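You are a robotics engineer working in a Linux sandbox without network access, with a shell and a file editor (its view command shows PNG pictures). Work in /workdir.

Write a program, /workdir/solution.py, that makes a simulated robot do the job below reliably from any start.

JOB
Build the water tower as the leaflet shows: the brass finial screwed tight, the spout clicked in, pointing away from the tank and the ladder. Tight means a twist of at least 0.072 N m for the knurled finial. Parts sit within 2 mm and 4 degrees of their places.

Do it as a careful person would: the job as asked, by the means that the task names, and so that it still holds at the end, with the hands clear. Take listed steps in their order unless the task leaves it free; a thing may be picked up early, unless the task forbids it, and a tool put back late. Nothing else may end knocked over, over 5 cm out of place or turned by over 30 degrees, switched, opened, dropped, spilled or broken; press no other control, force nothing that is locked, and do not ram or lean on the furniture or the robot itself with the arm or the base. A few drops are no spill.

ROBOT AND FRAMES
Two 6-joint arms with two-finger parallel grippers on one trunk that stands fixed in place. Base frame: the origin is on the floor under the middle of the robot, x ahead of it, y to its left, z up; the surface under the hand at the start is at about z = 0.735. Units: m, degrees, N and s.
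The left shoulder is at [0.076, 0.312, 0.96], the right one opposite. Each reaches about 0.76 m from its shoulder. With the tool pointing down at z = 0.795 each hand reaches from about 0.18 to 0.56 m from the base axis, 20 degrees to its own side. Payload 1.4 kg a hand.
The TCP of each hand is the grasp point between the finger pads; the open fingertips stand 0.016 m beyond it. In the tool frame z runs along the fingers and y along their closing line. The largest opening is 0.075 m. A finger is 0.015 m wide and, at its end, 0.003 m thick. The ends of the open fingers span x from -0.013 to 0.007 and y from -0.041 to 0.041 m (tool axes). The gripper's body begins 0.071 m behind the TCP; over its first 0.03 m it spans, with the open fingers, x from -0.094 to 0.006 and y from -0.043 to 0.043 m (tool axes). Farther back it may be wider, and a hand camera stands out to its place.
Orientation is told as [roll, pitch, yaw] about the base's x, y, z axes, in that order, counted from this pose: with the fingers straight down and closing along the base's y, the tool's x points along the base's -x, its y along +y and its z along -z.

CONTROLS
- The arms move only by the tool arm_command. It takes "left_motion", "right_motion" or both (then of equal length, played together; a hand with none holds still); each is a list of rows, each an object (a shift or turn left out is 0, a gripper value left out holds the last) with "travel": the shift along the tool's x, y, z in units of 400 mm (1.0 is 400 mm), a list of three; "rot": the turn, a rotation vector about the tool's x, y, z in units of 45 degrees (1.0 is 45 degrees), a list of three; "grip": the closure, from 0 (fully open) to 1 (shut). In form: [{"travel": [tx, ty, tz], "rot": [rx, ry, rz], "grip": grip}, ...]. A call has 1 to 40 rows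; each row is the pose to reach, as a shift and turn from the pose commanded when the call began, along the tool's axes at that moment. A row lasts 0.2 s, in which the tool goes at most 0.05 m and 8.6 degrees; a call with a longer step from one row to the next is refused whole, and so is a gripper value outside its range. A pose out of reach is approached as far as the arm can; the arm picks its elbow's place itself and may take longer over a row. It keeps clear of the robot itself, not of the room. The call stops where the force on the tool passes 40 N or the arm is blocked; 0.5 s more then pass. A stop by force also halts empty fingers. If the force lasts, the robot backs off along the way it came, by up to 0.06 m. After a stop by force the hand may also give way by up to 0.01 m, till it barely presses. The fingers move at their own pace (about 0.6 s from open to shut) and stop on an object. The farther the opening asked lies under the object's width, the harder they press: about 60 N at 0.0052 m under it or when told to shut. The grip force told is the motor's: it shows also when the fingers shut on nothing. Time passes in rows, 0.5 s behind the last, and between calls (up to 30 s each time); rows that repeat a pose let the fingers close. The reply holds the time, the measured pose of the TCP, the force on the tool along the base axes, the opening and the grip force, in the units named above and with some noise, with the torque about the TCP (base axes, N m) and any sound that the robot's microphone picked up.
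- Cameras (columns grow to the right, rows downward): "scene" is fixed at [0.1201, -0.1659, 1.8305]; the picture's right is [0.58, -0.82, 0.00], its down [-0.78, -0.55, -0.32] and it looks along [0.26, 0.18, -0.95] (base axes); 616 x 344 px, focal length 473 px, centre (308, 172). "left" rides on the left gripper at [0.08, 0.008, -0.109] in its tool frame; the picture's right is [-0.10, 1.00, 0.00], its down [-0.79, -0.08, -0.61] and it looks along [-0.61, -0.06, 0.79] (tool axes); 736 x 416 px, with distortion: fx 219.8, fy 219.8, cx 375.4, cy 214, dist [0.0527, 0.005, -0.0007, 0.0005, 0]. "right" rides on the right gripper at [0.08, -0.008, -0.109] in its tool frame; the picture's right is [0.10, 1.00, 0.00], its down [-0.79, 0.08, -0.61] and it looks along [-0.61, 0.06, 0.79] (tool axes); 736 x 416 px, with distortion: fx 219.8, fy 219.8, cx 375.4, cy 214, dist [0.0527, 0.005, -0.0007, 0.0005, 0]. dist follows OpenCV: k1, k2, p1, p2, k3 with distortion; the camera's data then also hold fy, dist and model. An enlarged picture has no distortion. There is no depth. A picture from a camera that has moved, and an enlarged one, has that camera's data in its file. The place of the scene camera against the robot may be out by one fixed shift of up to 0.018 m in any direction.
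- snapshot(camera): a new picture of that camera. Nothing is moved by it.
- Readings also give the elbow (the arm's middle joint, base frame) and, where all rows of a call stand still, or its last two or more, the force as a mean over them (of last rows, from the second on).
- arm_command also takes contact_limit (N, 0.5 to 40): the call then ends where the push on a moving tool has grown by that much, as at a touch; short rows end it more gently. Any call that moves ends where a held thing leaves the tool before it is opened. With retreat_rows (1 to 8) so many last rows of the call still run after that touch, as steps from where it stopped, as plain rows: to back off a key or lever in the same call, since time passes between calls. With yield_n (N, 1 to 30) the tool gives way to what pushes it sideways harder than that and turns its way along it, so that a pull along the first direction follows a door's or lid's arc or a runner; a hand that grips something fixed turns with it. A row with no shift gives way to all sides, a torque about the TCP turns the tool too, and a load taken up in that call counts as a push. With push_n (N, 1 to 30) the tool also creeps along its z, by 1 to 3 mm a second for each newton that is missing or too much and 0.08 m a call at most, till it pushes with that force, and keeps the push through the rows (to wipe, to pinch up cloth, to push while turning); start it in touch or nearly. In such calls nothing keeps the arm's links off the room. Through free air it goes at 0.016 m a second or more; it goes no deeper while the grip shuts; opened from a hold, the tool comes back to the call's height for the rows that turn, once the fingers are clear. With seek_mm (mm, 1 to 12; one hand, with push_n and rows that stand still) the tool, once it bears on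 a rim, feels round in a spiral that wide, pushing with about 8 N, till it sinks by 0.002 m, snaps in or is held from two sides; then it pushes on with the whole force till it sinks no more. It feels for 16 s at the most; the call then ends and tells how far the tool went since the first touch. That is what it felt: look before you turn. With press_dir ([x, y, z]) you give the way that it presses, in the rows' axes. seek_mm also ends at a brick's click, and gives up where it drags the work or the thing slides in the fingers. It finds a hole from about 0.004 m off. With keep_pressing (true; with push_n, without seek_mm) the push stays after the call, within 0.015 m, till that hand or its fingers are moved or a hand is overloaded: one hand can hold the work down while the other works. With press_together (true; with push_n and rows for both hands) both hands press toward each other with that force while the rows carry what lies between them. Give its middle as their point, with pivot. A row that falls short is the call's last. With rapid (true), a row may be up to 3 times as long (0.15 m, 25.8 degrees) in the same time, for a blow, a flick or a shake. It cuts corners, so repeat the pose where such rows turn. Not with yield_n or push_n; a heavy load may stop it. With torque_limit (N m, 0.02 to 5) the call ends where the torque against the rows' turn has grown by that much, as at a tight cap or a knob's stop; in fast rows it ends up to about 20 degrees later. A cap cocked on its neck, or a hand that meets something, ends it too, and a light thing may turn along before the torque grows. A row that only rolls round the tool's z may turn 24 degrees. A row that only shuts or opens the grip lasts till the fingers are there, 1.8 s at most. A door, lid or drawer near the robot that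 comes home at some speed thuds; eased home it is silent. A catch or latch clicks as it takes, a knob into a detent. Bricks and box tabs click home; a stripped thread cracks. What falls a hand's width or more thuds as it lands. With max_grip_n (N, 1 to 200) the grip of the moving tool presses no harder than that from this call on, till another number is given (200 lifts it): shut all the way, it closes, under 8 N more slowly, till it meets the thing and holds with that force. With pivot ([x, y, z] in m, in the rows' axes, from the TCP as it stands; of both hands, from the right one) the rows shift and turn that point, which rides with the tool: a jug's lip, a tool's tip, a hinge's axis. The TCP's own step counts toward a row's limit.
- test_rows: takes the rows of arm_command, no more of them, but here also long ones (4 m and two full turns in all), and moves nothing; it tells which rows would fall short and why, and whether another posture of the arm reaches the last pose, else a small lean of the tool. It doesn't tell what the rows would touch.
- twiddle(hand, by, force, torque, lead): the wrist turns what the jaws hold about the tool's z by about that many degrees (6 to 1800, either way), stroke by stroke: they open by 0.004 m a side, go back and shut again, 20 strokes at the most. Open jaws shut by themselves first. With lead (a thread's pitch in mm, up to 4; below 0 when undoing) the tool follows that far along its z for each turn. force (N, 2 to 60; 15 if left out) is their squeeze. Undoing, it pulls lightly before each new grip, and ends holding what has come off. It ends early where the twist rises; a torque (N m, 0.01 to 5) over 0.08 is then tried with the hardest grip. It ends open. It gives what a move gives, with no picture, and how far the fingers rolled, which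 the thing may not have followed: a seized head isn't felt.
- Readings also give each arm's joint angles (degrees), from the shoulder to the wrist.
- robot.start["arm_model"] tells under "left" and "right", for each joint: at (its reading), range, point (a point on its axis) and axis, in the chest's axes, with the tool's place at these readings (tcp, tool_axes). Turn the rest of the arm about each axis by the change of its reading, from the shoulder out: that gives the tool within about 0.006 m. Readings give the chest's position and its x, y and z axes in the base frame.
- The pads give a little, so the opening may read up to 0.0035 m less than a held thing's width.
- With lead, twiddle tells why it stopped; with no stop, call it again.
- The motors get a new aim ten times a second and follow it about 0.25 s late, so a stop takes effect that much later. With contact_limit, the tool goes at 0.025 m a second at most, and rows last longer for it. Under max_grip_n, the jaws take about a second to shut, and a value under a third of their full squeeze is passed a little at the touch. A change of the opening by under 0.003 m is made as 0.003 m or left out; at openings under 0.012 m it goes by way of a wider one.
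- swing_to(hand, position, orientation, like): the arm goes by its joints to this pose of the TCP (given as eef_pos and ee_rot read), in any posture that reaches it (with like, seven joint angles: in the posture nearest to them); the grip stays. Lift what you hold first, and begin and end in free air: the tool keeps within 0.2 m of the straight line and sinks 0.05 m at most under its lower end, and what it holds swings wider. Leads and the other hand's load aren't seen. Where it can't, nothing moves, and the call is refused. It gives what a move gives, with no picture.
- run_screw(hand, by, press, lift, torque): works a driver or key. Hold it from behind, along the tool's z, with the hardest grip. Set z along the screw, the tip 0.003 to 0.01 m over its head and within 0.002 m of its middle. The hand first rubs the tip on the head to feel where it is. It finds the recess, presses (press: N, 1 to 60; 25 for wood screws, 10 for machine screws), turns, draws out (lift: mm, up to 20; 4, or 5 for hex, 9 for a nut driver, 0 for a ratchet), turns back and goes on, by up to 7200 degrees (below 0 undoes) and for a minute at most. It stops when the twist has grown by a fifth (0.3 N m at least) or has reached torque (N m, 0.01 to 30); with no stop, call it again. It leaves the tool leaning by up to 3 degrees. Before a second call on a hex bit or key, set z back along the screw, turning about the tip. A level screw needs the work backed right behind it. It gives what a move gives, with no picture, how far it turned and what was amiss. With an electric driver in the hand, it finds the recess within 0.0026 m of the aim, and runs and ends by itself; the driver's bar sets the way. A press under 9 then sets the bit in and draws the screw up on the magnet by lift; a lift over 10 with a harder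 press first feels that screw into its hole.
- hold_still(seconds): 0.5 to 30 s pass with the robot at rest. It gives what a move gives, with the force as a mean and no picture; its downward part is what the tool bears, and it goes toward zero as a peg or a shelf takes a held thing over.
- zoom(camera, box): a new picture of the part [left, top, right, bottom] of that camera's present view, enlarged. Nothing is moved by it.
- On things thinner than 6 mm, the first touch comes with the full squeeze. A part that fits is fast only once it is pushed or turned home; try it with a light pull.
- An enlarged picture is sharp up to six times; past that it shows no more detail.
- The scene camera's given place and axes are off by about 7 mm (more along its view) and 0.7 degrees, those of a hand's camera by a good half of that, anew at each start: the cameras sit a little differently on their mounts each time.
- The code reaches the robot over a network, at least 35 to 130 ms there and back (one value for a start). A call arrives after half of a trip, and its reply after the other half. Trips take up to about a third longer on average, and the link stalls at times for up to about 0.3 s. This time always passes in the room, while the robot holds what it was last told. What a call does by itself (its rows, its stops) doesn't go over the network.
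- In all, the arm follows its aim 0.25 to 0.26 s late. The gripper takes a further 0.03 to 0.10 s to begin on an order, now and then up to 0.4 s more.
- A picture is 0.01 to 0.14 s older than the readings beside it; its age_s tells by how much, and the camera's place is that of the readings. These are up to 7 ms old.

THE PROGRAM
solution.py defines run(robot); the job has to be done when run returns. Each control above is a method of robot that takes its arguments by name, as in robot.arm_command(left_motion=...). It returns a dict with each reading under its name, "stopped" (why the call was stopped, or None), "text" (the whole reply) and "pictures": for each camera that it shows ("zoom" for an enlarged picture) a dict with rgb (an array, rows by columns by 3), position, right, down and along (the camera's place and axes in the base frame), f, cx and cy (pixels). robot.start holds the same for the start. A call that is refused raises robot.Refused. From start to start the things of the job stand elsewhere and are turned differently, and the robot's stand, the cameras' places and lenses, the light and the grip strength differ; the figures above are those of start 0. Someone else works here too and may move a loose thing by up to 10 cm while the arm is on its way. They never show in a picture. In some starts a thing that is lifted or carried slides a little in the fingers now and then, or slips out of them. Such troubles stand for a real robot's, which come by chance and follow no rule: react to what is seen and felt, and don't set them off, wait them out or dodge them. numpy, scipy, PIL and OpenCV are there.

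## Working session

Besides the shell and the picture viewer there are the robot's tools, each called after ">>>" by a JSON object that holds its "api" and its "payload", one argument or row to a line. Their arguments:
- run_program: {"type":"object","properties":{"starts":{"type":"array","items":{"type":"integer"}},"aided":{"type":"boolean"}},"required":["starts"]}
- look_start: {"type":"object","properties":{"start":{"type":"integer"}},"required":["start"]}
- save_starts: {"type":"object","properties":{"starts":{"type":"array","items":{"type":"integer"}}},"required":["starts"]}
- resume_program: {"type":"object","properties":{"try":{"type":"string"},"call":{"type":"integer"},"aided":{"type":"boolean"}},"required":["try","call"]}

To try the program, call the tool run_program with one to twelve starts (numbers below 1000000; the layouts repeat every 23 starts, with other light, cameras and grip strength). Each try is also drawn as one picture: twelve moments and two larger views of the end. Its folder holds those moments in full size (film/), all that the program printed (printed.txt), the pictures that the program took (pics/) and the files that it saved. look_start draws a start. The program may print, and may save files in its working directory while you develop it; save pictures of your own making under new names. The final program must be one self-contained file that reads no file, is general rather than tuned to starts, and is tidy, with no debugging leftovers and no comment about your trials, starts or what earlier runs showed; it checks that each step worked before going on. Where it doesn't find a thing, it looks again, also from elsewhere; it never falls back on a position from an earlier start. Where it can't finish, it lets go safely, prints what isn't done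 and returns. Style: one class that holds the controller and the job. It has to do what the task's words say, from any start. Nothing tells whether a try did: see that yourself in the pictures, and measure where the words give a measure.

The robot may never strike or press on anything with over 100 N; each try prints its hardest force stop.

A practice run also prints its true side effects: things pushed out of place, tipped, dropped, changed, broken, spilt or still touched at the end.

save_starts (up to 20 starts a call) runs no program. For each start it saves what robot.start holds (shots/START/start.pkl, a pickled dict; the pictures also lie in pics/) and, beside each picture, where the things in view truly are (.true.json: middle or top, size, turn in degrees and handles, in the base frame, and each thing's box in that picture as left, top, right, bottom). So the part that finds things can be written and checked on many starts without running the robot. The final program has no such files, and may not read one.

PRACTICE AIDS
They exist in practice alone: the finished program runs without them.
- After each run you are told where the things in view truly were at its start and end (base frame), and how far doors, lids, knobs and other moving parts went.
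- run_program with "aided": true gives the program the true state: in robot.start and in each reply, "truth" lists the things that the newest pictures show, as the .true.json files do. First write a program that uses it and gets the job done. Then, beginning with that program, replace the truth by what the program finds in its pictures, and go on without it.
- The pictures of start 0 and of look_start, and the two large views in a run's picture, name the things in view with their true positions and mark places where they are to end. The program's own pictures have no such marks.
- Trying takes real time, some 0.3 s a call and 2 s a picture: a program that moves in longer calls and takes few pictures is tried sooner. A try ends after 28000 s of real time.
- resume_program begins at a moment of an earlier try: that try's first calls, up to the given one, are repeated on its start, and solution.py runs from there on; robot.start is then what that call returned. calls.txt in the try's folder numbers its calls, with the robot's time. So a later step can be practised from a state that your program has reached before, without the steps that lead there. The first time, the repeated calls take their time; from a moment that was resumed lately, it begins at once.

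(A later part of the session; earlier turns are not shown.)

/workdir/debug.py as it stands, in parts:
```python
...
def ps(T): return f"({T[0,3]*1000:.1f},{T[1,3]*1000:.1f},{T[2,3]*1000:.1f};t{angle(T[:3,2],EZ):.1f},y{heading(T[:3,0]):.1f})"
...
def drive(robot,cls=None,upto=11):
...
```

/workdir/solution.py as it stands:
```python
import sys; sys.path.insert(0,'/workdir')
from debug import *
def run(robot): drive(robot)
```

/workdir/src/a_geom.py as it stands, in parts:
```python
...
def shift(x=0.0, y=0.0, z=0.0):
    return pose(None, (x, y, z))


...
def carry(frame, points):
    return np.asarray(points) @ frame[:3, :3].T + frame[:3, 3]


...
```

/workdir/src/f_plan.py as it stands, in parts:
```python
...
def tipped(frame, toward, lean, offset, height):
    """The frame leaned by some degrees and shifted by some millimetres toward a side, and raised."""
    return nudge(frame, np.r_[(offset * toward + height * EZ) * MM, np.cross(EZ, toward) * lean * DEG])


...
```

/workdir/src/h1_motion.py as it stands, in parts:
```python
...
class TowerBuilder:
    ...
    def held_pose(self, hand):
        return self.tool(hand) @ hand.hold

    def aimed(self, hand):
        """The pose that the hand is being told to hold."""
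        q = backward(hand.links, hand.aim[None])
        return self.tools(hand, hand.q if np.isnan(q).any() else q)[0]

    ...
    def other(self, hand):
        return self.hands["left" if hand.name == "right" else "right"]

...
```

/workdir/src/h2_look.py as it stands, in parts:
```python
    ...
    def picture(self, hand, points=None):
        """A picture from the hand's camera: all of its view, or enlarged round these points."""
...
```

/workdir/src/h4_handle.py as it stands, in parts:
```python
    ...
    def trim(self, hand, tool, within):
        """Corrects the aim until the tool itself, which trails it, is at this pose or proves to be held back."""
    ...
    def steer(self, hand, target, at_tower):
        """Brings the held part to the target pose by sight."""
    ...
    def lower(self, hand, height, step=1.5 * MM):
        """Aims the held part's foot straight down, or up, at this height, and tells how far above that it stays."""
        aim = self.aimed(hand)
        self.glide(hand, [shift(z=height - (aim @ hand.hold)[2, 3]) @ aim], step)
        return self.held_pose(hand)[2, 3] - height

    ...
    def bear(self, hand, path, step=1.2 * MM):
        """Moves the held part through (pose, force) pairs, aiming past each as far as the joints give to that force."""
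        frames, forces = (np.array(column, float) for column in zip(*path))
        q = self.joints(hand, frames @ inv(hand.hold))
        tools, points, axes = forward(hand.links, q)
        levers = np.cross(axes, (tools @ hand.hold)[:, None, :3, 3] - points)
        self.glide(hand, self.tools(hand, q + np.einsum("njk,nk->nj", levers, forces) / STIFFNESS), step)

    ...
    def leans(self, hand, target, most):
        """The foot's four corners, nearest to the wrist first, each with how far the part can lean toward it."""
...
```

View /workdir/view/a.png

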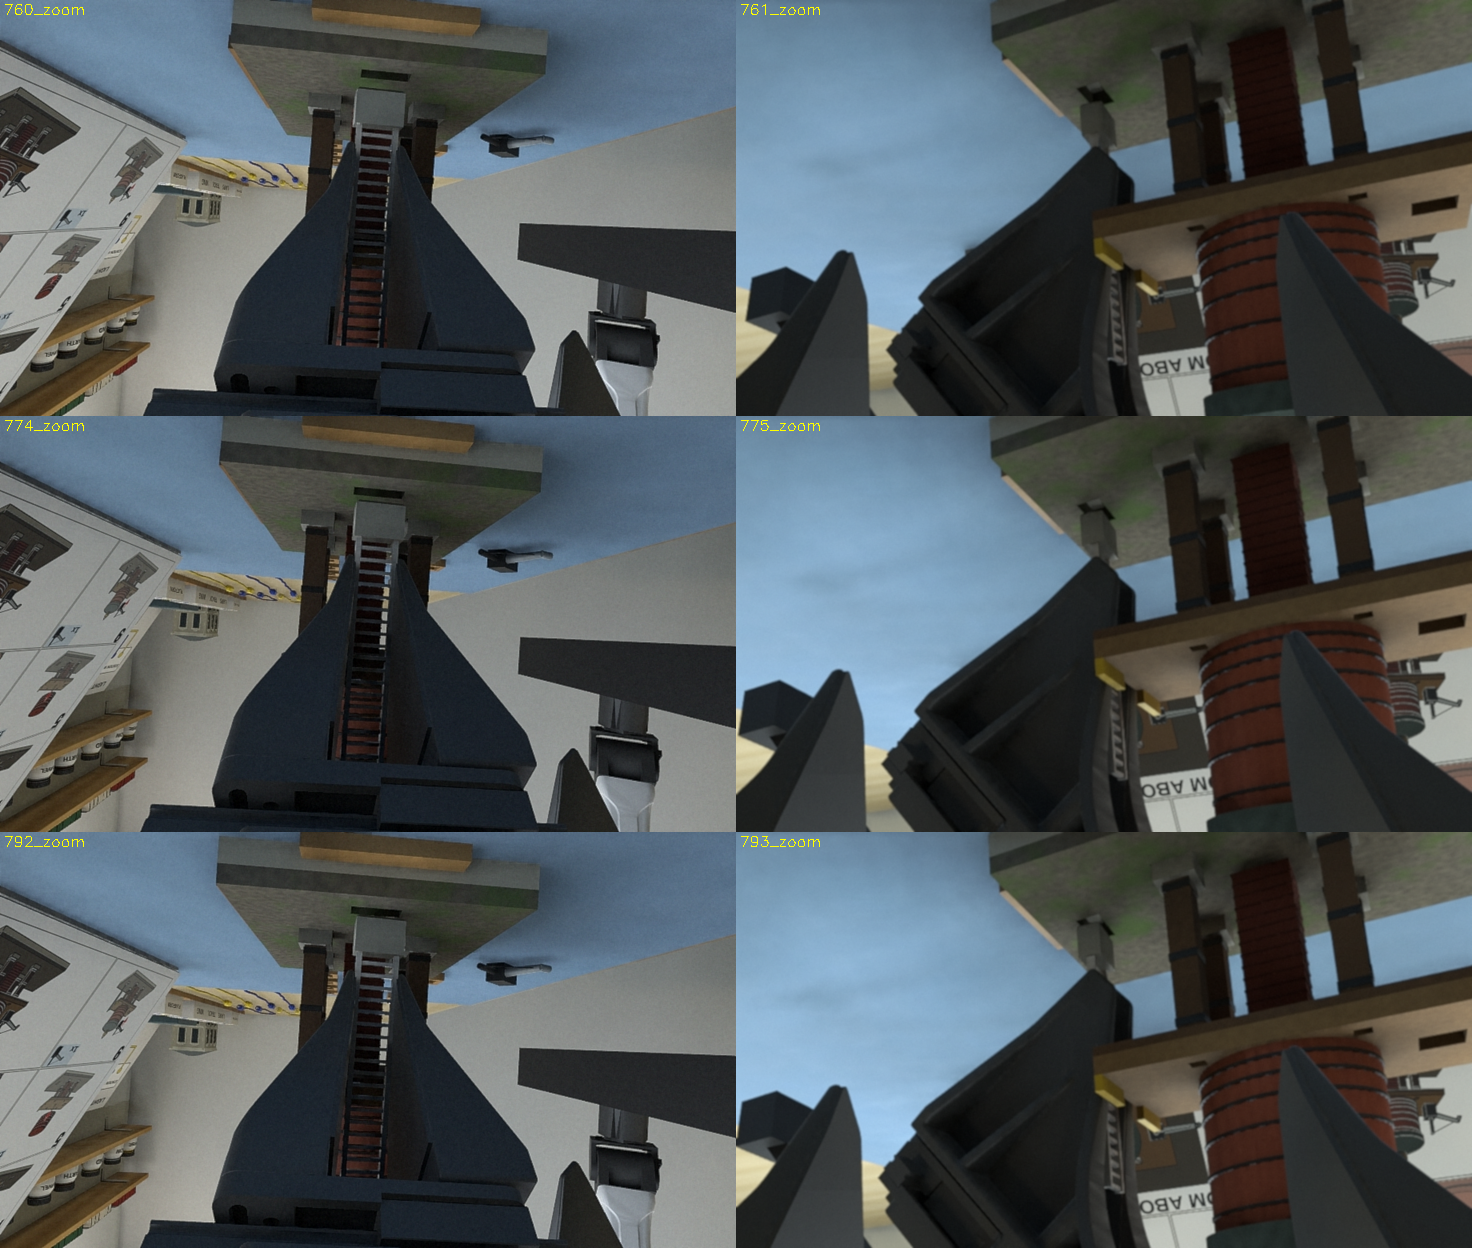

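>>> {"api": "run_program", "payload": {
  "starts": [50,43]
}}

```text
start 50: the program ran to its end; ended at 1425 s after 829 calls; force stops 0; side effects: none; picture: runs/039_start50/film.png
truly, at the start (base frame, m): boarded pipe shaft middle [0.458, 0.188, 0.775], turned -54.0 degrees; timber leg middle [0.49, 0.17, 0.778], turned -90.0 degrees; timber leg middle [0.49, 0.125, 0.778], turned -90.0 degrees; timber leg middle [0.49, 0.08, 0.778], turned -90.0 degrees; timber leg middle [0.49, 0.035, 0.778], turned -90.0 degrees; plank deck middle [0.39, -0.31, 0.751], turned -90.0 degrees; stave tank middle [0.33, -0.459, 0.769], turned -76.0 degrees; conical roof middle [0.528, -0.485, 0.754], turned 83.0 degrees; ladder middle [0.41, 0.18, 0.79], turned -90.0 degrees; knurled finial middle [0.331, -0.362, 0.751], turned -119.0 degrees; filler spout middle [0.364, -0.048, 0.75], turned 43.0 degrees; tower base middle [0.465, -0.12, 0.822], turned -90.0 degrees; blue project board middle [0.56, -0.12, 0.742], turned -90.0 degrees; blue lead middle [0.59, 0.421, 0.737]
truly, at the end (base frame, m): boarded pipe shaft middle [0.465, -0.119, 0.783], turned 0.0 degrees; timber leg middle [0.444, -0.142, 0.786], turned 0.0 degrees; timber leg middle [0.445, -0.096, 0.786], turned -90.0 degrees; timber leg middle [0.486, -0.142, 0.786], turned -1.0 degrees; timber leg middle [0.487, -0.096, 0.786], turned 180.0 degrees; plank deck middle [0.466, -0.119, 0.821], turned -92.0 degrees; stave tank middle [0.465, -0.119, 0.848], turned -94.0 degrees; conical roof middle [0.465, -0.119, 0.883], turned 130.0 degrees; ladder middle [0.465, -0.178, 0.798], turned -92.0 degrees; knurled finial middle [0.465, -0.119, 0.905], turned 127.0 degrees; filler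 spout middle [0.467, -0.061, 0.84], turned -91.0 degrees; blue lead middle [0.59, 0.421, 0.737]; green club t-shirt middle [0.434, -0.78, 0.765], its own corners (two of the hem, then the upper outer ends) [[0.356, -0.759, 0.737], [0.423, -0.809, 0.74], [0.421, -0.866, 0.736], [0.379, -0.691, 0.736]], the middle of its top edge [0.532, -0.805, 0.744], 18% lying open
   SOUND 819 heard: snap
shaft:2m/1t@112 leg:2m/2t@169 leg:2m/2t@224 leg:2m/1t@263 leg:2m/1t@302 deck:2m/0t@366 tank:3m/0t@418 roof:2m/0t@474 finial:3m/0t@641 ladder:2m/4t@708 spout:6m/2t@824
end calls 829 pics 255 clock 1425.0 O [ 0.477 -0.114  0.744]
shaft*(-0.1,-0.1,7.5;t0.0,y90.0) leg*(20.7,22.9,8.0;t0.2,y-90.5) leg*(21.0,-23.0,8.0;t0.1,y89.0) leg*(-20.8,22.7,8.0;t0.7,y0.8) leg*(-20.8,-23.0,8.0;t0.2,y90.2) deck*(0.6,0.5,69.8;t0.1,y0.3) tank*(0.4,-0.0,78.8;t0.4,y-15.3) roof*(0.4,-0.6,128.7;t0.4,y59.3) finial*(-0.0,-0.0,147.3;t0.0,y0.0) ladder*(0.2,-59.0,8.1;t0.1,y-1.3) spout*(0.4,43.5,72.8;t0.1,y0.3)

start 43: the program ran to its end; ended at 1734 s after 1015 calls; force stops 0; side effects: none; picture: runs/039_start43/film.png
truly, at the start (base frame, m): boarded pipe shaft middle [0.257, 0.005, 0.775], turned -76.0 degrees; timber leg middle [0.44, 0.17, 0.778], turned -90.0 degrees; timber leg middle [0.44, 0.125, 0.778], turned -90.0 degrees; timber leg middle [0.44, 0.08, 0.778], turned -90.0 degrees; timber leg middle [0.44, 0.035, 0.778], turned -90.0 degrees; plank deck middle [0.303, -0.449, 0.751], turned 103.0 degrees; stave tank middle [0.433, -0.305, 0.769], turned 161.0 degrees; conical roof middle [0.408, -0.446, 0.754], turned 138.0 degrees; ladder middle [0.36, 0.18, 0.79], turned -90.0 degrees; knurled finial middle [0.504, -0.454, 0.751], turned -101.0 degrees; filler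 spout middle [0.283, 0.04, 0.75], turned -2.0 degrees; tower base middle [0.415, -0.12, 0.822], turned -90.0 degrees; blue project board middle [0.51, -0.12, 0.742], turned -90.0 degrees; water tower leaflet middle [0.667, -0.12, 0.877], turned -90.0 degrees; blue plug middle [0.52, 0.574, 0.741], turned 180.0 degrees; blue lead middle [0.54, 0.421, 0.737]
truly, at the end (base frame, m): boarded pipe shaft middle [0.415, -0.119, 0.783], turned 180.0 degrees; timber leg middle [0.394, -0.142, 0.786], turned -180.0 degrees; timber leg middle [0.394, -0.096, 0.786], turned -90.0 degrees; timber leg middle [0.436, -0.142, 0.786], turned 0.0 degrees; timber leg middle [0.436, -0.096, 0.786], turned -180.0 degrees; plank deck middle [0.415, -0.119, 0.821], turned -91.0 degrees; stave tank middle [0.415, -0.118, 0.848], turned 142.0 degrees; conical roof middle [0.415, -0.119, 0.883], turned -165.0 degrees; ladder middle [0.415, -0.178, 0.798], turned -91.0 degrees; knurled finial middle [0.415, -0.119, 0.905], turned -171.0 degrees; filler spout middle [0.416, -0.061, 0.84], turned -90.0 degrees; blue plug middle [0.52, 0.574, 0.741], turned 180.0 degrees; blue lead middle [0.54, 0.421, 0.737]; green club t-shirt middle [0.383, -0.78, 0.765], its own corners (two of the hem, then the upper outer ends) [[0.306, -0.759, 0.737], [0.372, -0.809, 0.74], [0.371, -0.866, 0.736], [0.328, -0.691, 0.736]], the middle of its top edge [0.482, -0.805, 0.744], 18% lying open; blue plug middle [0.56, 0.574, 0.741], turned -180.0 degrees; yellow plug middle [0.52, 0.686, 0.741], turned -180.0 degrees
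[264] leg Setback: the leg does not go into its socket
   SOUND 1005 heard: snap
shaft:2m/1t@116 leg:2m/1t@154 leg:3m/14t@299 leg:2m/1t@336 leg:3m/2t@400 deck:2m/0t@459 tank:2m/0t@508 roof:2m/0t@581 finial:3m/0t@763 ladder:2m/10t@861 spout:8m/2t@1010
end calls 1015 pics 310 clock 1734.3 O [ 0.405 -0.12   0.744]
shaft*(0.2,0.1,7.6;t0.1,y-89.6) leg*(21.2,22.9,8.0;t0.2,y-90.5) leg*(21.0,-23.3,8.0;t0.1,y89.6) leg*(-20.6,23.1,8.0;t0.1,y-0.8) leg*(-20.8,-22.9,8.0;t0.1,y-90.0) deck*(0.6,0.6,70.1;t0.1,y-0.0) tank*(-0.1,-0.7,78.9;t0.5,y-14.9) roof*(-0.7,-0.3,128.9;t0.3,y75.1) finial*(0.0,-0.0,148.1;t0.0,y-0.0) ladder*(-0.1,-59.4,8.1;t0.0,y-1.7) spout*(0.6,43.6,73.1;t0.1,y-0.0)
```

```bash
cd /workdir && grep "PLAN" runs/039_start43/log.txt | cut -c1-150; awk -F'[][]' '$2>=780 && $2<=862' runs/039_start43/log.txt | grep -v "fit register\|fit look" | cut -c1-170
```

```text
[49] PLAN shaft right take az104/t50 (-158.2,123.9,1.5;t0.1,y14.1) w18 1.4s
[62] PLAN shaft right put az-0/t50 (0.0,0.0,8.0;t0.0,y0.0) w18 0.0s
[116] PLAN leg left take az0/t45 (25.0,155.0,0.0;t0.0,y0.0) w8 2.5s
[131] PLAN leg left put az-90/t45 (21.0,23.0,8.0;t0.0,y0.0) w8 0.0s
[154] PLAN leg right take az0/t45 (25.0,200.0,0.0;t0.0,y0.0) w8 2.0s
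[171] PLAN leg right put az90/t45 (21.0,-23.0,8.0;t0.0,y0.0) w8 0.0s
[265] PLAN leg right put az90/t45 (21.0,-23.0,8.0;t0.0,y0.0) w8 0.0s
[299] PLAN leg left take az0/t50 (25.0,245.0,0.0;t0.0,y0.0) w8 2.0s
[313] PLAN leg left put az0/t50 (-21.0,23.0,8.0;t0.0,y0.0) w8 0.0s
[336] PLAN leg right take az90/t50 (25.0,290.0,0.0;t0.0,y0.0) w8 1.5s
[354] PLAN leg right take az90/t51 (24.7,290.4,0.6;t0.5,y0.4) w8 1.4s
[367] PLAN leg right put az-0/t50 (-21.0,-23.0,8.0;t0.0,y0.0) w8 0.0s
[404] PLAN deck right take az-77/t21 (-112.6,-330.3,1.8;t0.5,y-167.0) w58 0.2s
[417] PLAN deck right put az90/t20 (0.0,0.0,70.0;t0.0,y0.0) w58 0.0s
[459] PLAN tank right take az31/t29 (21.2,-186.2,-2.9;t0.6,y1.0) w54 2.2s
[471] PLAN tank right put az15/t30 (0.0,0.0,79.0;t0.0,y0.0) w54 0.1s
[508] PLAN roof right take az-59/t10 (-7.4,-327.9,2.1;t0.1,y0.8) w59 2.4s
[523] PLAN roof right put az15/t10 (0.0,0.0,129.0;t0.0,y0.0) w59 0.1s
[581] PLAN finial right take az-100/t-10 (92.8,-323.8,7.5;t90.1,y-100.5) w15 0.4s
[598] PLAN finial right put az60/t80 (0.0,0.0,149.0;t0.0,y0.0) w15 0.1s
[763] PLAN ladder right take az90/t50 (-55.0,300.0,0.0;t0.0,y0.0) w14 0.4s
[778] PLAN ladder right put az90/t50 (0.0,-59.0,8.0;t0.0,y0.0) w14 0.0s
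[861] PLAN spout right take az88/t0 (-116.3,183.5,8.4;t90.4,y-61.0) w12 4.8s
[875] PLAN spout right put az60/t-0 (0.9,-212.2,6.0;t90.0,y60.0) w12 2.7s
[887] PLAN spout right take az-120/t-36 (0.9,-212.8,9.2;t90.6,y-99.7) w4 2.2s
[901] PLAN none spout
[901] PLAN none spout
[919] PLAN spout right take az-121/t-35/l3 (0.6,-211.7,9.4;t89.7,y144.1) w4 2.0s
[933] PLAN spout right put az91/t55 (-55.0,215.0,0.0;t0.0,y-90.0) w4 1.9s
[960] PLAN spout left take az-90/t50 (-54.4,215.0,0.1;t0.3,y-90.0) w4 0.5s
[976] PLAN spout left put az1/t50 (0.6,43.6,73.1;t0.1,y-0.0) w4 0.0s
[781]   fit check_hold 0.74/303 [-0.2 -0.4  0.1 -0.2 -0.1  0.2] sd [0.  0.2 0.1 0.3 0.1 0.3]
[781]   fit check_hold 0.74/303 [-0.2 -0.4  0.1 -0.2 -0.1  0.2] sd [0.  0.2 0.1 0.3 0.1 0.3]
[781]   fit check_hold 0.70/313 [ 0.3 -4.8  1.  -0.  -0.3  0. ] sd [0.1 0.7 0.2 0.9 0.1 0.3]
[782] travel l n29 lag [ 1.3  0.7 -1.   0.2  0.1 -0.2] F [ 1.7 -0.1  1. ] w75.0 tcp [-134.5  -18.6  126.1]
[785] set_down r n5 lag [ 0.1 -0.5  0.4 -0.2 -0.1  0.3] F [-0.5 -0.6  2. ] w13.2 part (0.1,-59.5,23.5;t0.2,y0.3)
[786] lower r n2 lag [ 0.3 -0.3  0.2 -0.1  0.1  0.3] F [ 0.2 -0.2  1.8] w13.2 part (0.4,-59.1,19.3;t0.2,y0.3)
[787]   fit check_hold 0.73/316 [ 0.3 -0.3 -0.1 -0.2 -0.2 -0.1] sd [0.  0.2 0.1 0.3 0.1 0.3]
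[787]   fit check_hold 0.72/316 [ 0.3 -0.3 -0.1 -0.2 -0.2 -0.1] sd [0.  0.2 0.1 0.3 0.1 0.3]
[787]   fit check_hold 0.72/312 [ 0.4 -2.4  0.4 -0.  -0.2 -0.2] sd [0.1 0.8 0.2 1.  0.1 0.3]
[788]   fit measure 0.74/248 [-2.2 -1.6  1.  -0.1 -0.   0. ] sd [0.4 0.2 0.2 0.1 0.  0. ]
[789] trim r n1 lag [-0.1 -0.5 -1.5  0.   0.   0.3] F [ 0.8 -1.3 -0.5] w13.2 part (-0.2,-59.1,17.5;t0.1,y0.1)
[790] trim r n1 lag [-0.4 -0.3 -2.6  0.1  0.   0.4] F [ 1.5 -0.9 -0.8] w13.2 part (-0.3,-58.7,17.6;t0.1,y0.2)
[791] trim r n1 lag [-0.2 -0.4 -3.   0.2  0.   0.4] F [ 0.7  0.2 -1.5] w13.2 part (0.2,-58.8,18.2;t0.1,y0.1)
[792] trim r n1 lag [ 0.2 -0.2 -2.3  0.3 -0.1  0.4] F [ 2.6 -1.1 -1.8] w13.2 part (0.7,-58.6,19.5;t0.2,y0.0)
[793] bear r n29 lag [ 1.4  4.2  5.5  2.3  0.4 -0.1] F [ 2.7 -6.3  8.3] w13.2 part (0.1,-55.2,13.2;t1.7,y-0.2)
[794] lower r n3 lag [-0.4  1.7 -0.6  0.8  0.6 -0. ] F [ 0.2 -0.5 -3.1] w13.2 part (-1.7,-58.6,18.5;t0.8,y-0.0)
[795]   fit check_hold 0.75/312 [ 0.3 -0.1  0.4  0.  -0.1 -0.2] sd [0.  0.2 0.1 0.3 0.1 0.3]
[795]   fit check_hold 0.75/312 [ 0.3 -0.1  0.4 -0.  -0.1 -0.2] sd [0.  0.2 0.1 0.3 0.1 0.3]
[795]   fit check_hold 0.75/311 [ 0.3 -0.8  0.5  0.4 -0.1 -0.2] sd [0.1 0.8 0.2 1.1 0.1 0.3]
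[796]   fit measure 0.75/239 [-2.3  0.3  1.4  0.1  0.  -0. ] sd [0.4 0.2 0.2 0.1 0.  0. ]
[797] trim r n1 lag [-0.8  1.7 -0.8  0.6  0.2  0.1] F [ 3.8 -0.9 -3.4] w13.2 part (-0.3,-59.0,18.8;t0.3,y0.1)
[798] bear r n27 lag [ 1.4  3.3  5.   2.2 -0.4  0.1] F [-4.  -3.   6.7] w13.2 part (0.5,-56.1,12.7;t1.5,y0.1)
[799] lower r n3 lag [-0.3  1.7 -1.   0.9  0.   0.1] F [-1.3 -0.2 -1.6] w13.2 part (-1.3,-58.6,18.1;t0.3,y0.1)
[800]   fit check_hold 0.71/311 [-0.  -0.  -0.3 -0.1 -0.1 -0.2] sd [0.  0.2 0.1 0.3 0.1 0.3]
[800]   fit check_hold 0.71/311 [-0.  -0.  -0.3 -0.  -0.1 -0.2] sd [0.  0.2 0.1 0.3 0.1 0.3]
[800]   fit check_hold 0.71/312 [-0.  -0.3 -0.3 -0.  -0.1 -0.2] sd [0.1 0.8 0.2 1.1 0.1 0.3]
[801]   fit measure 0.72/254 [-2.6  1.4  1.9 -0.2  0.   0. ] sd [0.4 0.2 0.2 0.1 0.  0. ]
[802] trim r n1 lag [-0.2  2.1 -0.3  0.4  0.2  0.2] F [-1.9  0.2 -1.4] w13.2 part (-0.1,-58.8,19.7;t0.5,y0.0)
[803] trim r n1 lag [ 0.   0.6 -0.6  0.2  0.2  0.2] F [-0.1  0.4  1.3] w13.2 part (0.3,-60.4,19.1;t0.4,y0.0)
[804] trim r n1 lag [-0.4  0.7 -1.1  0.   0.2  0.2] F [ 2.5 -0.3 -0.2] w13.2 part (-0.1,-59.5,18.6;t0.4,y0.0)
[805] bear r n28 lag [ 1.2  2.2  4.8  1.3  0.4 -0.2] F [ 2.1 -5.6 11.7] w13.2 part (-0.1,-58.0,12.5;t0.9,y-0.2)
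[806] lower r n3 lag [-0.4  2.6 -1.5  0.7  0.3  0.2] F [ 3.  -1.  -2.3] w13.2 part (-1.6,-57.9,17.6;t0.5,y0.2)
[807]   fit check_hold 0.69/311 [-0.2 -0.1 -0.8  0.  -0.  -0.2] sd [0.  0.2 0.1 0.3 0.1 0.3]
[807]   fit check_hold 0.70/312 [-0.2 -0.  -0.9  0.1 -0.  -0.2] sd [0.  0.2 0.1 0.3 0.1 0.3]
[807]   fit check_hold 0.72/315 [-0.1 -0.4 -0.9  0.7  0.  -0.2] sd [0.1 0.7 0.2 1.  0.1 0.3]
[808]   fit measure 0.70/250 [-3.1  0.8  1.6 -0.2  0.   0. ] sd [0.4 0.2 0.2 0.1 0.  0. ]
[809] trim r n1 lag [-1.2  1.5 -1.6  0.5  0.5  0.1] F [ 2.3  0.2 -2.4] w13.2 part (-1.1,-60.0,18.8;t0.3,y-0.1)
[810] trim r n1 lag [-1.9  1.  -2.   0.4  0.7  0.1] F [-1.3  0.4 -1.4] w13.2 part (-1.0,-59.8,18.7;t0.3,y-0.0)
[811] trim r n1 lag [-1.5  1.3 -1.5  0.2  0.5  0.1] F [ 4.  -0.8 -1.2] w13.2 part (0.2,-59.0,19.5;t0.3,y-0.0)
[812]   fit check_hold 0.72/311 [-0.  -0.  -0.4  0.  -0.  -0.1] sd [0.  0.2 0.1 0.3 0.1 0.3]
[812]   fit check_hold 0.72/311 [-0.  -0.  -0.4  0.  -0.  -0.1] sd [0.  0.2 0.1 0.3 0.1 0.3]
[812]   fit check_hold 0.73/312 [ 0.  -0.2 -0.3  0.2 -0.  -0.1] sd [0.1 0.8 0.2 1.1 0.1 0.3]
[813]   fit measure 0.72/248 [-3.1  0.8  1.6 -0.2  0.  -0. ] sd [0.5 0.2 0.2 0.1 0.  0. ]
[814] bear r n29 lag [ 2.3  2.6  4.9  1.5 -0.2  0.1] F [-4.2 -1.2  8.6] w13.2 part (1.3,-57.4,12.6;t0.8,y0.1)
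[815] lower r n3 lag [ 0.   1.8 -1.1  0.7  0.   0.3] F [ 1.4 -0.9 -2. ] w13.2 part (-0.9,-58.6,18.0;t0.3,y0.3)
[816]   fit check_hold 0.73/311 [ 0.  -0.  -0.3  0.  -0.  -0.2] sd [0.  0.2 0.1 0.3 0.1 0.3]
[816]   fit check_hold 0.72/311 [ 0.  -0.  -0.3  0.  -0.  -0.2] sd [0.  0.2 0.1 0.3 0.1 0.3]
[816]   fit check_hold 0.72/314 [ 0.  -0.3 -0.3  0.4 -0.  -0.2] sd [0.1 0.8 0.2 1.1 0.1 0.3]
[817]   fit measure 0.71/242 [-2.2  0.9  1.2  0.2  0.  -0. ] sd [0.4 0.2 0.2 0.1 0.  0. ]
[818] trim r n1 lag [-0.6  1.5 -1.2  0.9  0.2  0.3] F [ 2.2 -1.  -2.2] w13.2 part (-0.8,-59.0,18.9;t0.3,y0.0)
[819] trim r n1 lag [-1.3  1.8 -1.   1.   0.3  0.3] F [ 0.3  0.2 -1.7] w13.2 part (-0.9,-58.5,19.3;t0.3,y-0.0)
[820] trim r n1 lag [-0.9  1.4 -1.2  0.7  0.1  0.3] F [ 1.7 -1.5 -2.5] w13.2 part (0.2,-59.3,19.0;t0.3,y0.1)
[821] bear r n27 lag [ 1.6  3.6  5.4  2.3  0.2 -0.3] F [ 2.9 -6.3  7.4] w13.2 part (0.5,-55.9,13.1;t1.6,y-0.3)
[822] lower r n3 lag [-0.8  1.7 -0.6  0.8  0.3 -0. ] F [ 0.  -0.6 -2.3] w13.2 part (-1.9,-58.7,18.5;t0.6,y-0.0)
[823]   fit check_hold 0.70/312 [-0.  -0.  -0.4  0.  -0.1 -0.1] sd [0.  0.2 0.1 0.3 0.1 0.3]
[823]   fit check_hold 0.71/312 [-0.   0.  -0.4  0.1 -0.1 -0.1] sd [0.  0.2 0.1 0.3 0.1 0.3]
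[823]   fit check_hold 0.71/311 [-0.  -0.1 -0.4  0.5 -0.1 -0.2] sd [0.1 0.8 0.2 1.1 0.1 0.3]
[824]   fit measure 0.73/244 [-2.2  0.8  1.2 -0.   0.  -0. ] sd [0.4 0.2 0.2 0.1 0.  0. ]
[825] trim r n1 lag [-1.1  1.6 -0.5  0.4  0.5 -0. ] F [ 0.6 -1.9 -1.9] w13.2 part (-0.5,-59.2,19.1;t0.5,y-0.0)
[826] bear r n27 lag [ 0.9  3.7  5.2  2.1 -0.2  0. ] F [-1.1 -3.7  7.2] w13.2 part (-0.0,-55.8,12.9;t1.4,y0.0)
[827] lower r n3 lag [ 0.4  2.2 -1.6  0.7 -0.   0.2] F [ 1.5 -0.1 -2.4] w13.2 part (-0.5,-58.2,17.5;t0.2,y0.2)
[828]   fit check_hold 0.72/311 [-0.1 -0.1 -0.3  0.  -0.1 -0.1] sd [0.  0.2 0.1 0.3 0.1 0.3]
[828]   fit check_hold 0.71/311 [-0.1 -0.1 -0.3  0.1 -0.1 -0.1] sd [0.  0.2 0.1 0.3 0.1 0.3]
[828]   fit check_hold 0.72/313 [-0.  -0.7 -0.3  0.5 -0.1 -0.1] sd [0.1 0.7 0.2 1.  0.1 0.3]
[829]   fit measure 0.70/233 [-1.7  0.4  1.   0.1  0.  -0. ] sd [0.4 0.2 0.2 0.1 0.  0. ]
[830] trim r n1 lag [ 0.4  1.8 -1.6  0.6  0.2  0.5] F [ 1.9 -1.  -2. ] w13.2 part (-0.2,-59.3,19.0;t0.3,y0.3)
[831] bear r n27 lag [ 1.5  3.7  5.6  2.6  0.1 -0.3] F [ 2.  -6.1  7.2] w13.2 part (0.4,-55.5,13.3;t2.0,y-0.3)
[832] lower r n3 lag [-0.2  1.8 -1.4  1.   0.3  0.2] F [ 0.1 -0.1 -3.2] w13.2 part (-1.3,-58.5,17.7;t0.6,y0.2)
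[833]   fit check_hold 0.71/312 [-0.1 -0.  -0.3 -0.  -0.1 -0.2] sd [0.  0.2 0.1 0.3 0.1 0.3]
[833]   fit check_hold 0.71/312 [-0.1 -0.  -0.3  0.  -0.1 -0.2] sd [0.  0.2 0.1 0.3 0.1 0.3]
[833]   fit check_hold 0.72/312 [-0.  -0.5 -0.2  0.3 -0.1 -0.2] sd [0.1 0.7 0.2 1.1 0.1 0.3]
[834]   fit measure 0.74/250 [-3.   1.2  1.5 -0.2  0.   0. ] sd [0.4 0.2 0.2 0.1 0.  0. ]
[835] trim r n1 lag [-0.6  1.9 -2.   0.6  0.3  0.3] F [ 1.4 -0.5 -1.7] w13.2 part (-0.4,-59.0,18.4;t0.4,y0.1)
[836] trim r n1 lag [-0.8  1.7 -2.1  0.3  0.3  0.3] F [ 0.9 -0.6 -2. ] w13.2 part (-0.3,-59.3,18.8;t0.4,y0.0)
[837] bear r n28 lag [ 0.2  3.6  4.9  2.3 -0.1 -0. ] F [-3.6 -4.2  8.5] w13.2 part (-0.8,-55.8,12.6;t1.6,y-0.0)
[838] lower r n3 lag [-0.4  1.7 -1.3  0.9  0.   0.1] F [ 2.7 -0.9 -1.6] w13.2 part (-1.3,-58.6,17.8;t0.3,y0.1)
[839]   fit check_hold 0.72/311 [-0.  -0.1 -0.4  0.  -0.1 -0.2] sd [0.  0.2 0.1 0.3 0.1 0.3]
[839]   fit check_hold 0.72/311 [-0.  -0.  -0.4  0.  -0.1 -0.2] sd [0.  0.2 0.1 0.3 0.1 0.3]
[839]   fit check_hold 0.72/312 [ 0.  -0.5 -0.3  0.4 -0.1 -0.2] sd [0.1 0.7 0.2 1.1 0.1 0.3]
[840]   fit measure 0.73/254 [-2.9  1.3  1.6 -0.   0.  -0. ] sd [0.4 0.2 0.2 0.1 0.  0. ]
[841] trim r n1 lag [-0.7  1.3 -0.8  0.8  0.4  0.2] F [-1.6 -0.1 -1.5] w13.2 part (-0.6,-59.2,19.5;t0.4,y0.1)
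[842] trim r n1 lag [-0.7  0.8 -0.6  0.3  0.2  0.3] F [ 3.2 -1.5 -1.5] w13.2 part (-0.0,-59.8,19.5;t0.5,y0.1)
[843] trim r n1 lag [-0.9  0.4 -0.6 -0.   0.2  0.4] F [-0.1 -0.7 -0.2] w13.2 part (-0.2,-59.9,19.3;t0.5,y0.2)
[844] trim r n1 lag [-0.8  0.1 -1.1  0.2  0.1  0.1] F [ 3.6 -0.6 -1.1] w13.2 part (0.3,-59.5,18.7;t0.1,y-0.2)
[845] bear r n28 lag [ 0.3  3.3  5.4  1.7  0.8 -0.2] F [ 0.4 -3.4  8.4] w13.2 part (-1.2,-56.5,13.1;t1.4,y-0.2)
[846] lower r n3 lag [ 0.   1.7 -1.8  0.6  0.4  0. ] F [ 0.1 -0.1 -2.1] w13.2 part (-1.1,-58.8,17.3;t0.7,y0.0)
[847]   fit check_hold 0.68/310 [-0.1 -0.1 -0.4  0.1 -0.1 -0.2] sd [0.  0.2 0.1 0.3 0.1 0.3]
[847]   fit check_hold 0.68/310 [-0.1 -0.1 -0.4  0.1 -0.1 -0.2] sd [0.  0.2 0.1 0.3 0.1 0.3]
[847]   fit check_hold 0.69/314 [-0.  -0.6 -0.4  0.6 -0.  -0.2] sd [0.1 0.7 0.2 1.  0.1 0.3]
[848]   fit measure 0.71/249 [-3.   1.1  1.5  0.   0.  -0. ] sd [0.4 0.2 0.2 0.1 0.  0. ]
[849] trim r n1 lag [-0.8  1.  -2.1  0.6  0.7  0. ] F [-1.4  0.4 -2.6] w13.2 part (-1.0,-59.6,18.7;t0.4,y0.0)
[850] trim r n1 lag [-0.3  0.8 -1.3  0.4  0.2  0.1] F [ 2.2 -0.4 -3.3] w13.2 part (0.6,-59.4,19.8;t0.5,y0.0)
[851] trim r n1 lag [ 0.2  0.4 -0.9  0.3 -0.1  0.1] F [-1.9  0.  -0.2] w13.2 part (1.1,-59.5,19.9;t0.5,y0.0)
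[852] trim r n1 lag [ 0.8  0.4 -0.3  0.2 -0.   0.2] F [-3.2  0.3  0.8] w13.2 part (1.0,-59.2,20.1;t0.2,y0.1)
[853] bear r n28 lag [ 0.6  0.6  0.3  0.3 -0.2  0.4] F [-4.   0.6  2.5] w13.2 part (-0.3,-60.2,8.0;t0.4,y0.4)
[854] has_sunk r n1 lag [ 0.2  1.1 -0.1  0.  -0.   0.1] F [-3.4  0.8  0.8] w13.2 part (-0.0,-59.0,8.0;t0.5,y0.5)
[855]   fit check_hold 0.67/270 [-0.  -0.  -0.4 -0.1 -0.2 -0. ] sd [0.  0.2 0.1 0.3 0.1 0.3]
[855]   fit check_hold 0.67/270 [-0.  -0.  -0.4 -0.1 -0.2 -0. ] sd [0.  0.2 0.1 0.3 0.1 0.3]
[855]   fit check_hold 0.66/270 [-0.  -0.1 -0.4 -0.4 -0.2 -0. ] sd [0.1 0.7 0.2 0.9 0.1 0.3]
[856] lower r n1 lag [ 0.   0.8  0.7  0.  -0.  -0. ] F [-3.4  1.   1.3] w13.2 part (-0.1,-59.2,7.3;t0.5,y0.4)
[857] set_jaws r n1 lag [ 0.1  0.7  0.6  0.  -0.  -0. ] F [ 0.  -0.2  1.2] w21.2 tcp [  0.  -65.8  41.7]
[858] release r n4 lag [-1.1  0.5 -2.1 -0.   0.4  0. ] F [-0.1  0.  -2.7] w21.2 tcp [ -1.  -71.4  53.4]
[859] release r n4 lag [-1.7  1.2 -2.5 -0.   0.4  0.1] F [ 0.7  1.3 -2.6] w21.2 tcp [ -1.5 -83.5  80.2]
[861]   fit refit 0.76/638 [-0.  -0.4  0.1 -0.   0.  -1.7] sd [0.  0.1 0.1 0.1 0.1 0.4]
[861] PLAN spout right take az88/t0 (-116.3,183.5,8.4;t90.4,y-61.0) w12 4.8s
[862] travel l n29 lag [-1.8  1.6 -2.   0.1 -0.2  0.4] F [1.8 0.3 1. ] w75.0 tcp [-172.   599.8  256.5]
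```

```bash
cd /workdir && python3 - <<'E'
L=[l.split() for l in open('runs/038_start50/calls.txt')]
t=[float(l[1]) for l in L]; n=[l[3] for l in L]
s=''
for i in range(640,len(L)):
    d=t[i]-t[i-1]
    c={'zoom':'z','snapshot':'S'}.get(n[i],'B' if d>4 else '.')
    if c=='S' and 'S' not in s[-6:]: s+=f'\n{i+1} {t[i]:.0f}s '
    s+=c
print(s)
E
awk -F'[][]' '$2>=176 && $2<=300' runs/039_start43/log.txt | grep "bear\|measure\|SETB" | cut -c1-170;  awk -F'[][]' '$2>=660 && $2<=708' runs/039_start50/log.txt | grep "bear\|measure\|SETB\|trim" | cut -c1-170; grep -n "def tipped" -A8 src/*.py; grep -n STIFFNESS src/*.py
```

```text
..B.Bz...B.Bz.....z........B
669 1172s Sz...z......z.B
684 1195s SzBSz..zz..B.zz....zz....B.zz....zz..B.zz....zz.B.zz..zz....B.zz....B.zz.zz....B.zz....B.zz....zz...B.zz....zzB.zz.zz....B.zz..zz....B.BB
821 1395s SzBS..zz..zz....B.z....zzB..
849 1432s Sz...z....z.B
862 1452s SzBSz..zz..zz....B.zz....zz.B.zz....B.zz....zz....B.zz....zz....B.zz...B.zz....zz....B.zz....zz....B.zz....zz...B.zz....zz...B.zz..B.zz....B..
1004 1640s Sz.zz....zz....B.zz....B.zz....zz..B.zz....zz....B.zz....zz....B.zz....zz....B.zz....zz..B.zz.zz....B.zz....zz.B.zz....zz..B.zz....zz....B.zz....B..
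1152 1826s Sz.zz....zz....B.zz....zz....B.zz....zz....B.zz....zz...B.zz....zz....B.zz....zz...B.zz....zz...B.zz.zz....B.zz....zz....B.zz....zz....B.zz....zz...B.zz....zz....B..
1317 2030s Sz.zz....zz..B.zz....zz..B.zz....zz....B.zz....zz....B.zz....B.zz....zz....B.zz....zz.B.zz..zz..B.zz....zz...B.zz....zz....B.zz....B.zz..B..
1457 2212s Sz.zz....zz.....B.zz....zz.B.zz....zz.B.zz....zz....B.zz....zz..B.zz....B.zz..B.zz....zz....B.zz....zz....B.z....zzBB.B.
1577 2384s Sz...z...z.B
1589 2402s Sz..z........z.B.
1606 2426s Sz...z......z.BB
1622 2461s SzBS..zz....zz.B.z....zzB..B
1650 2508s Sz...z.....z.B
1664 2528s SzBBSz..zz....zz....B.z............BB
1701 2593s SzB
[182]   fit measure 0.78/67 [-2.3  0.2  1.3  0.1 -0.  -0. ] sd [1.4 0.6 0.8 0.5 0.  0. ]
[187] bear r n28 lag [1.8 3.  5.9 1.9 0.1 0.2] F [ 2.4 -5.2  6.2] w7.6 part (21.3,-20.5,13.5;t1.3,y90.2)
[190]   fit measure 0.79/82 [-1.4  0.6  0.8 -0.2 -0.   0. ] sd [1.4 0.5 0.7 0.4 0.  0. ]
[195] bear r n28 lag [ 1.5  2.9  5.3  1.9 -0.9  0.7] F [-6.4 -6.2  7.5] w7.6 part (21.7,-20.6,12.9;t1.4,y90.6)
[198]   fit measure 0.76/89 [-0.9  0.2  0.5 -0.2 -0.  -0. ] sd [1.4 0.5 0.7 0.4 0.  0. ]
[200] bear r n30 lag [ 8.6  4.   5.6  2.1 -1.  -0.5] F [ 2.4 -2.6  4.8] w7.6 part (28.9,-19.5,13.2;t1.6,y89.4)
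[203]   fit measure 0.76/67 [-0.5  0.2  0.2 -0.2  0.   0. ] sd [1.4 0.5 0.8 0.5 0.  0. ]
[208] bear r n28 lag [-0.6  6.3  7.5  2.8  0.1  0.5] F [-3.5 -4.6  7.8] w7.6 part (19.0,-16.6,15.1;t2.2,y90.4)
[211]   fit measure 0.80/84 [-1.2  0.3  0.6  0.3  0.  -0. ] sd [1.4 0.5 0.7 0.4 0.  0. ]
[213] bear r n29 lag [1.5 3.2 4.5 2.2 0.1 0.3] F [ 2.  -4.4  6.6] w7.6 part (21.1,-20.3,12.1;t1.5,y90.3)
[216]   fit measure 0.71/82 [-0.3  0.1  0.6 -0.  -0.   0. ] sd [1.4 0.5 0.7 0.4 0.  0. ]
[218] bear r n28 lag [ 1.9  3.7  5.   2.3 -0.9  0.7] F [-4.8 -4.7  7.1] w7.6 part (22.1,-19.6,12.7;t1.8,y90.7)
[221]   fit measure 0.78/86 [-1.   0.4  0.6 -0.  -0.  -0. ] sd [1.4 0.5 0.7 0.4 0.  0. ]
[227]   fit measure 0.79/63 [-2.2  0.8  1.2  0.3  0.  -0. ] sd [1.4 0.5 0.8 0.5 0.  0. ]
[232] bear r n28 lag [1.9 3.7 5.6 2.4 0.3 0. ] F [ 3.2 -7.2  8.6] w7.6 part (21.4,-19.6,13.1;t1.8,y89.9)
[235]   fit measure 0.80/83 [-0.7  0.2  0.2 -0.4  0.   0. ] sd [1.4 0.5 0.8 0.4 0.  0. ]
[240] bear r n28 lag [ 2.5  3.   5.4  2.1 -0.9  0.7] F [-4.  -5.5  5.3] w7.6 part (22.7,-20.4,13.0;t1.5,y90.7)
[243]   fit measure 0.78/83 [-1.5  0.6  0.7  0.1  0.   0. ] sd [1.4 0.5 0.7 0.4 0.  0. ]
[246] bear r n30 lag [ 6.1  8.2  9.3  3.5 -0.6 -0.2] F [ 4.9 -6.   8.8] w7.6 part (26.2,-14.3,16.8;t2.9,y89.7)
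[249]   fit measure 0.78/64 [-0.5  0.1  0.2 -0.3  0.   0. ] sd [1.4 0.6 0.8 0.4 0.  0. ]
[254] bear r n28 lag [-0.3  6.5  7.4  3.  -0.1  0.5] F [-2.6 -3.8  8.1] w7.6 part (19.5,-16.3,14.9;t2.3,y90.4)
[257]   fit measure 0.77/65 [-0.3  0.1  0.2  0.1  0.   0. ] sd [1.5 0.6 0.8 0.4 0.  0. ]
[259] bear r n29 lag [ 1.6  3.3  5.3  2.1  0.3 -0. ] F [ 3.3 -4.8  6.4] w7.6 part (21.1,-20.2,12.8;t1.6,y89.8)
[262]   fit measure 0.79/80 [-0.9  0.5  0.6  0.3 -0.  -0. ] sd [1.4 0.5 0.7 0.4 0.  0. ]
[264] bear r n28 lag [ 2.5  3.8  5.1  2.5 -0.9  0.8] F [-5.1 -3.9  6.8] w7.6 part (22.7,-19.4,12.8;t1.9,y90.7)
[264] SETBACK leg the leg does not go into its socket ['advance', 'put', 'set_down', 'enter', 'plug_in']
[276]   fit measure 0.84/61 [-2.3  0.9  1.1  0.2 -0.   0. ] sd [1.5 0.6 0.8 0.5 0.  0. ]
[282]   fit measure 0.77/66 [-1.8  0.6  0.8 -0.2  0.   0. ] sd [1.5 0.6 0.8 0.4 0.  0. ]
[283] bear r n27 lag [ 1.9  3.2  5.6  1.7 -0.4  0.1] F [-4.2 -2.9  8.1] w7.6 part (21.8,-20.6,13.2;t1.0,y90.0)
[286]   fit measure 0.78/88 [-0.9  0.2  0.5 -0.1  0.   0. ] sd [1.4 0.5 0.7 0.4 0.  0. ]
[291] bear r n28 lag [ 1.3  1.2  0.9  0.7  0.3 -0.1] F [ 4.2 -1.6 -1.1] w7.6 part (20.8,-23.4,8.5;t0.6,y89.8)
[667]   fit measure 0.69/278 [-3.5  0.3  2.1  0.  -0.   0. ] sd [0.6 0.2 0.2 0.1 0.  0. ]
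[668] trim r n1 lag [ 0.6  0.1  0.4 -0.4 -0.4  0.4] F [ 0.5 -0.2  1.6] w13.3 part (0.4,-59.2,18.1;t0.3,y0.1)
[669] trim r n1 lag [ 0.6  0.5 -0.5 -0.3 -0.   0.5] F [-3.2  0.7  1. ] w13.3 part (-0.1,-58.6,17.9;t0.3,y0.1)
[670] trim r n1 lag [ 0.3  0.4 -1.1 -0.3  0.2  0.5] F [-0.9  0.1  0.3] w13.3 part (-0.4,-59.0,18.1;t0.4,y0.0)
[671] trim r n1 lag [ 0.4  0.4 -1.9 -0.3  0.3  0.4] F [ 2.2 -0.9 -0.7] w13.3 part (-0.1,-59.0,17.9;t0.2,y-0.0)
[672] bear r n29 lag [ 1.5  4.2  6.1  2.5 -0.2  0.1] F [-0.3 -4.5  6.7] w13.3 part (0.0,-55.3,13.4;t1.8,y-0.1)
[675]   fit measure 0.68/255 [-2.9  0.8  1.8  0.   0.   0. ] sd [0.5 0.2 0.2 0.1 0.  0. ]
[676] trim r n1 lag [ 0.3  1.3 -1.   0.6  0.3  0.5] F [ 2.7 -1.1 -1.8] w13.3 part (-0.3,-60.4,19.5;t0.4,y0.3)
[677] trim r n1 lag [-0.5  1.5 -1.1  0.5  0.2  0.3] F [ 3.9 -0.4 -1.5] w13.3 part (-0.7,-59.4,19.0;t0.3,y-0.1)
[678] trim r n1 lag [ 0.5  1.4 -0.   0.4 -0.   0.2] F [-2.9 -0.9  0.7] w13.3 part (0.8,-59.4,20.1;t0.3,y-0.1)
[679] trim r n1 lag [ 0.8  1.2  0.3  0.2 -0.1  0.1] F [-2.9  0.1  0.5] w13.3 part (0.9,-59.5,19.8;t0.3,y-0.2)
[681]   fit measure 0.70/274 [-4.   1.2  2.2 -0.  -0.   0. ] sd [0.6 0.2 0.3 0.1 0.  0. ]
[682] trim r n1 lag [ 1.2  0.6  0.  -0.  -0.1 -0.1] F [-4.7  0.8  1.9] w13.3 part (0.5,-59.8,18.9;t0.3,y-0.2)
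[683] trim r n1 lag [ 1.3 -0.1 -0.3  0.1 -0.   0.1] F [-4.   1.1  1.1] w13.3 part (0.3,-59.9,18.8;t0.1,y0.1)
[684] trim r n1 lag [ 1.3 -0.1 -0.5  0.1  0.   0.3] F [-3.3  0.1  0.8] w13.3 part (0.1,-59.4,18.9;t0.1,y0.2)
[685] bear r n26 lag [ 0.8  3.9  5.9  2.1 -0.2  0.2] F [-4.3 -1.8  7. ] w13.3 part (-0.7,-55.9,13.2;t1.4,y0.1)
[688]   fit measure 0.69/252 [-2.   0.6  1.4  0.  -0.  -0. ] sd [0.5 0.2 0.2 0.1 0.  0. ]
[689] trim r n1 lag [-0.1  1.8 -0.8  0.8  0.4  0.3] F [ 1.1 -0.7 -1.6] w13.3 part (-0.5,-59.5,19.3;t0.3,y0.2)
[691]   fit measure 0.68/241 [-2.7  0.7  1.7 -0.   0.   0. ] sd [0.5 0.2 0.2 0.1 0.  0. ]
[692] bear r n29 lag [ 1.2  2.6  5.1  1.4  0.3 -0.1] F [ 2.1 -4.4  9.7] w13.3 part (-0.7,-57.6,12.3;t1.0,y-0.2)
[695]   fit measure 0.73/259 [-3.4  1.2  2.6 -0.  -0.   0. ] sd [0.5 0.2 0.2 0.1 0.  0. ]
[696] trim r n1 lag [-0.7  2.  -0.8  0.5  0.5  0.1] F [ 3.1 -0.6 -1.3] w13.3 part (-1.5,-59.5,18.9;t0.4,y0.0)
[697] trim r n1 lag [-0.1  0.7 -0.8  0.3  0.3  0.2] F [ 3.3  0.2 -0.7] w13.3 part (0.3,-60.6,19.1;t0.3,y0.1)
[698] trim r n1 lag [-0.1  0.7 -0.6  0.2  0.2  0.2] F [ 3.5 -0.6 -0.8] w13.3 part (0.3,-59.8,19.2;t0.3,y0.0)
[699] trim r n1 lag [-0.2  0.8 -1.1  0.   0.   0.4] F [ 2.4 -0.5 -1.1] w13.3 part (0.1,-59.3,18.6;t0.3,y0.2)
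[700] bear r n29 lag [ 1.3  1.7  1.4  0.4 -0.4  0.5] F [-3.2  0.1  2. ] w13.1 part (-0.2,-59.2,8.6;t0.3,y0.4)
src/f_plan.py:131:def tipped(frame, toward, lean, offset, height):
src/f_plan.py-132-    """The frame leaned by some degrees and shifted by some millimetres toward a side, and raised."""
src/f_plan.py-133-    return nudge(frame, np.r_[(offset * toward + height * EZ) * MM, np.cross(EZ, toward) * lean * DEG])
src/f_plan.py-134-
src/f_plan.py-135-
src/f_plan.py-136-def on_rod(frame):
src/f_plan.py-137-    """Whether a part at this pose is threaded on the rod."""
src/f_plan.py-138-    return np.linalg.norm(frame[:2, 3]) < 6 * MM and frame[2, 3] < (ROD_TOP + 1) * MM and frame[2, 2] > 0.9
src/f_plan.py-139-
src/d_arm.py:10:STIFFNESS = np.array([400, 400, 300, 45, 30, 30])
src/h4_handle.py:193:        self.glide(hand, self.tools(hand, q + np.einsum("njk,nk->nj", levers, forces) / STIFFNESS), step)
```

```bash
cd /workdir && ls runs/039_start43/states | tr '\n' ' '; rm -f resume/*; cp runs/039_start43/states/0778_*.pkl resume/
cat > exp1.py <<'E'
import sys; sys.path.insert(0,'/workdir')
from debug import *
class X(Dbg):
    def plug_in(s,hand,target,mouth,at_tower):
        rim=shift(z=mouth-target[2,3])@target
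        corners=list(s.leans(hand,target,4.0))
        print([(c[:2].round(1),l) for c,l in corners])
        s.lower(hand,mouth+5*MM,4*MM); s.steer(hand,shift(z=5*MM)@rim,at_tower)
        print('q',(hand.q/DEG).round(0),'hold',ps(hand.hold))
        for corner,lean in corners:
            s.lower(hand,mouth+5*MM,4*MM); s.trim(hand,shift(z=5*MM)@rim@inv(hand.hold),0.55*MM)
            back,push,side,down=2.4,0.6,2.5,-3.2*EZ
            path=[(tipped(rim, corner, lean, -back, 3), 0 * EZ), (tipped(rim, corner, lean, -back, 0), down),
                         (tipped(rim, corner, lean, -back / 2, 0), down + side * corner),
                         (tipped(rim, corner, lean, push, -0.7), down + side * corner),
                         (tipped(rim, corner, lean / 2, push / 2, -2), down + side / 2 * corner),
                         (tipped(rim, corner, 0, 0, -4), down)]
            print('corner',corner[:2].round(0),lean)
            for k,p in enumerate(path):
                s.bear(hand,[p])
                print('  want',ps(p[0]),'aim',ps(s.aimed(hand)@hand.hold),'is',ps(s.held_pose(hand)),'F',hand.force,'T',hand.torque)
                if k in(1,3,5) and corner is corners[0][0] or k==3:
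                    f=carry(rim,[(x*.016,y*.012,z) for x in(-1,1) for y in(-1,1) for z in(-.003,.012)])
                    s.picture(s.other(hand),f); s.picture(hand,f)
        raise KeyError('done')
def run(robot): drive(robot,X)
E
cp exp1.py solution.py
```

```text
0049_shaft.pkl 0062_shaft.pkl 0116_leg.pkl 0131_leg.pkl 0154_leg.pkl 0171_leg.pkl 0265_leg.pkl 0299_leg.pkl 0313_leg.pkl 0336_leg.pkl 0354_leg.pkl 0367_leg.pkl 0404_deck.pkl 0417_deck.pkl 0459_tank.pkl 0471_tank.pkl 0508_roof.pkl 0523_roof.pkl 0581_finial.pkl 0598_finial.pkl 0623_finial.pkl 0763_ladder.pkl 0778_ladder.pkl 0861_spout.pkl 0875_spout.pkl 0887_spout.pkl 0901_spout.pkl 0919_spout.pkl 0933_spout.pkl 0960_spout.pkl 0976_spout.pkl 1014_built.pkl 1015_end.pkl 
```

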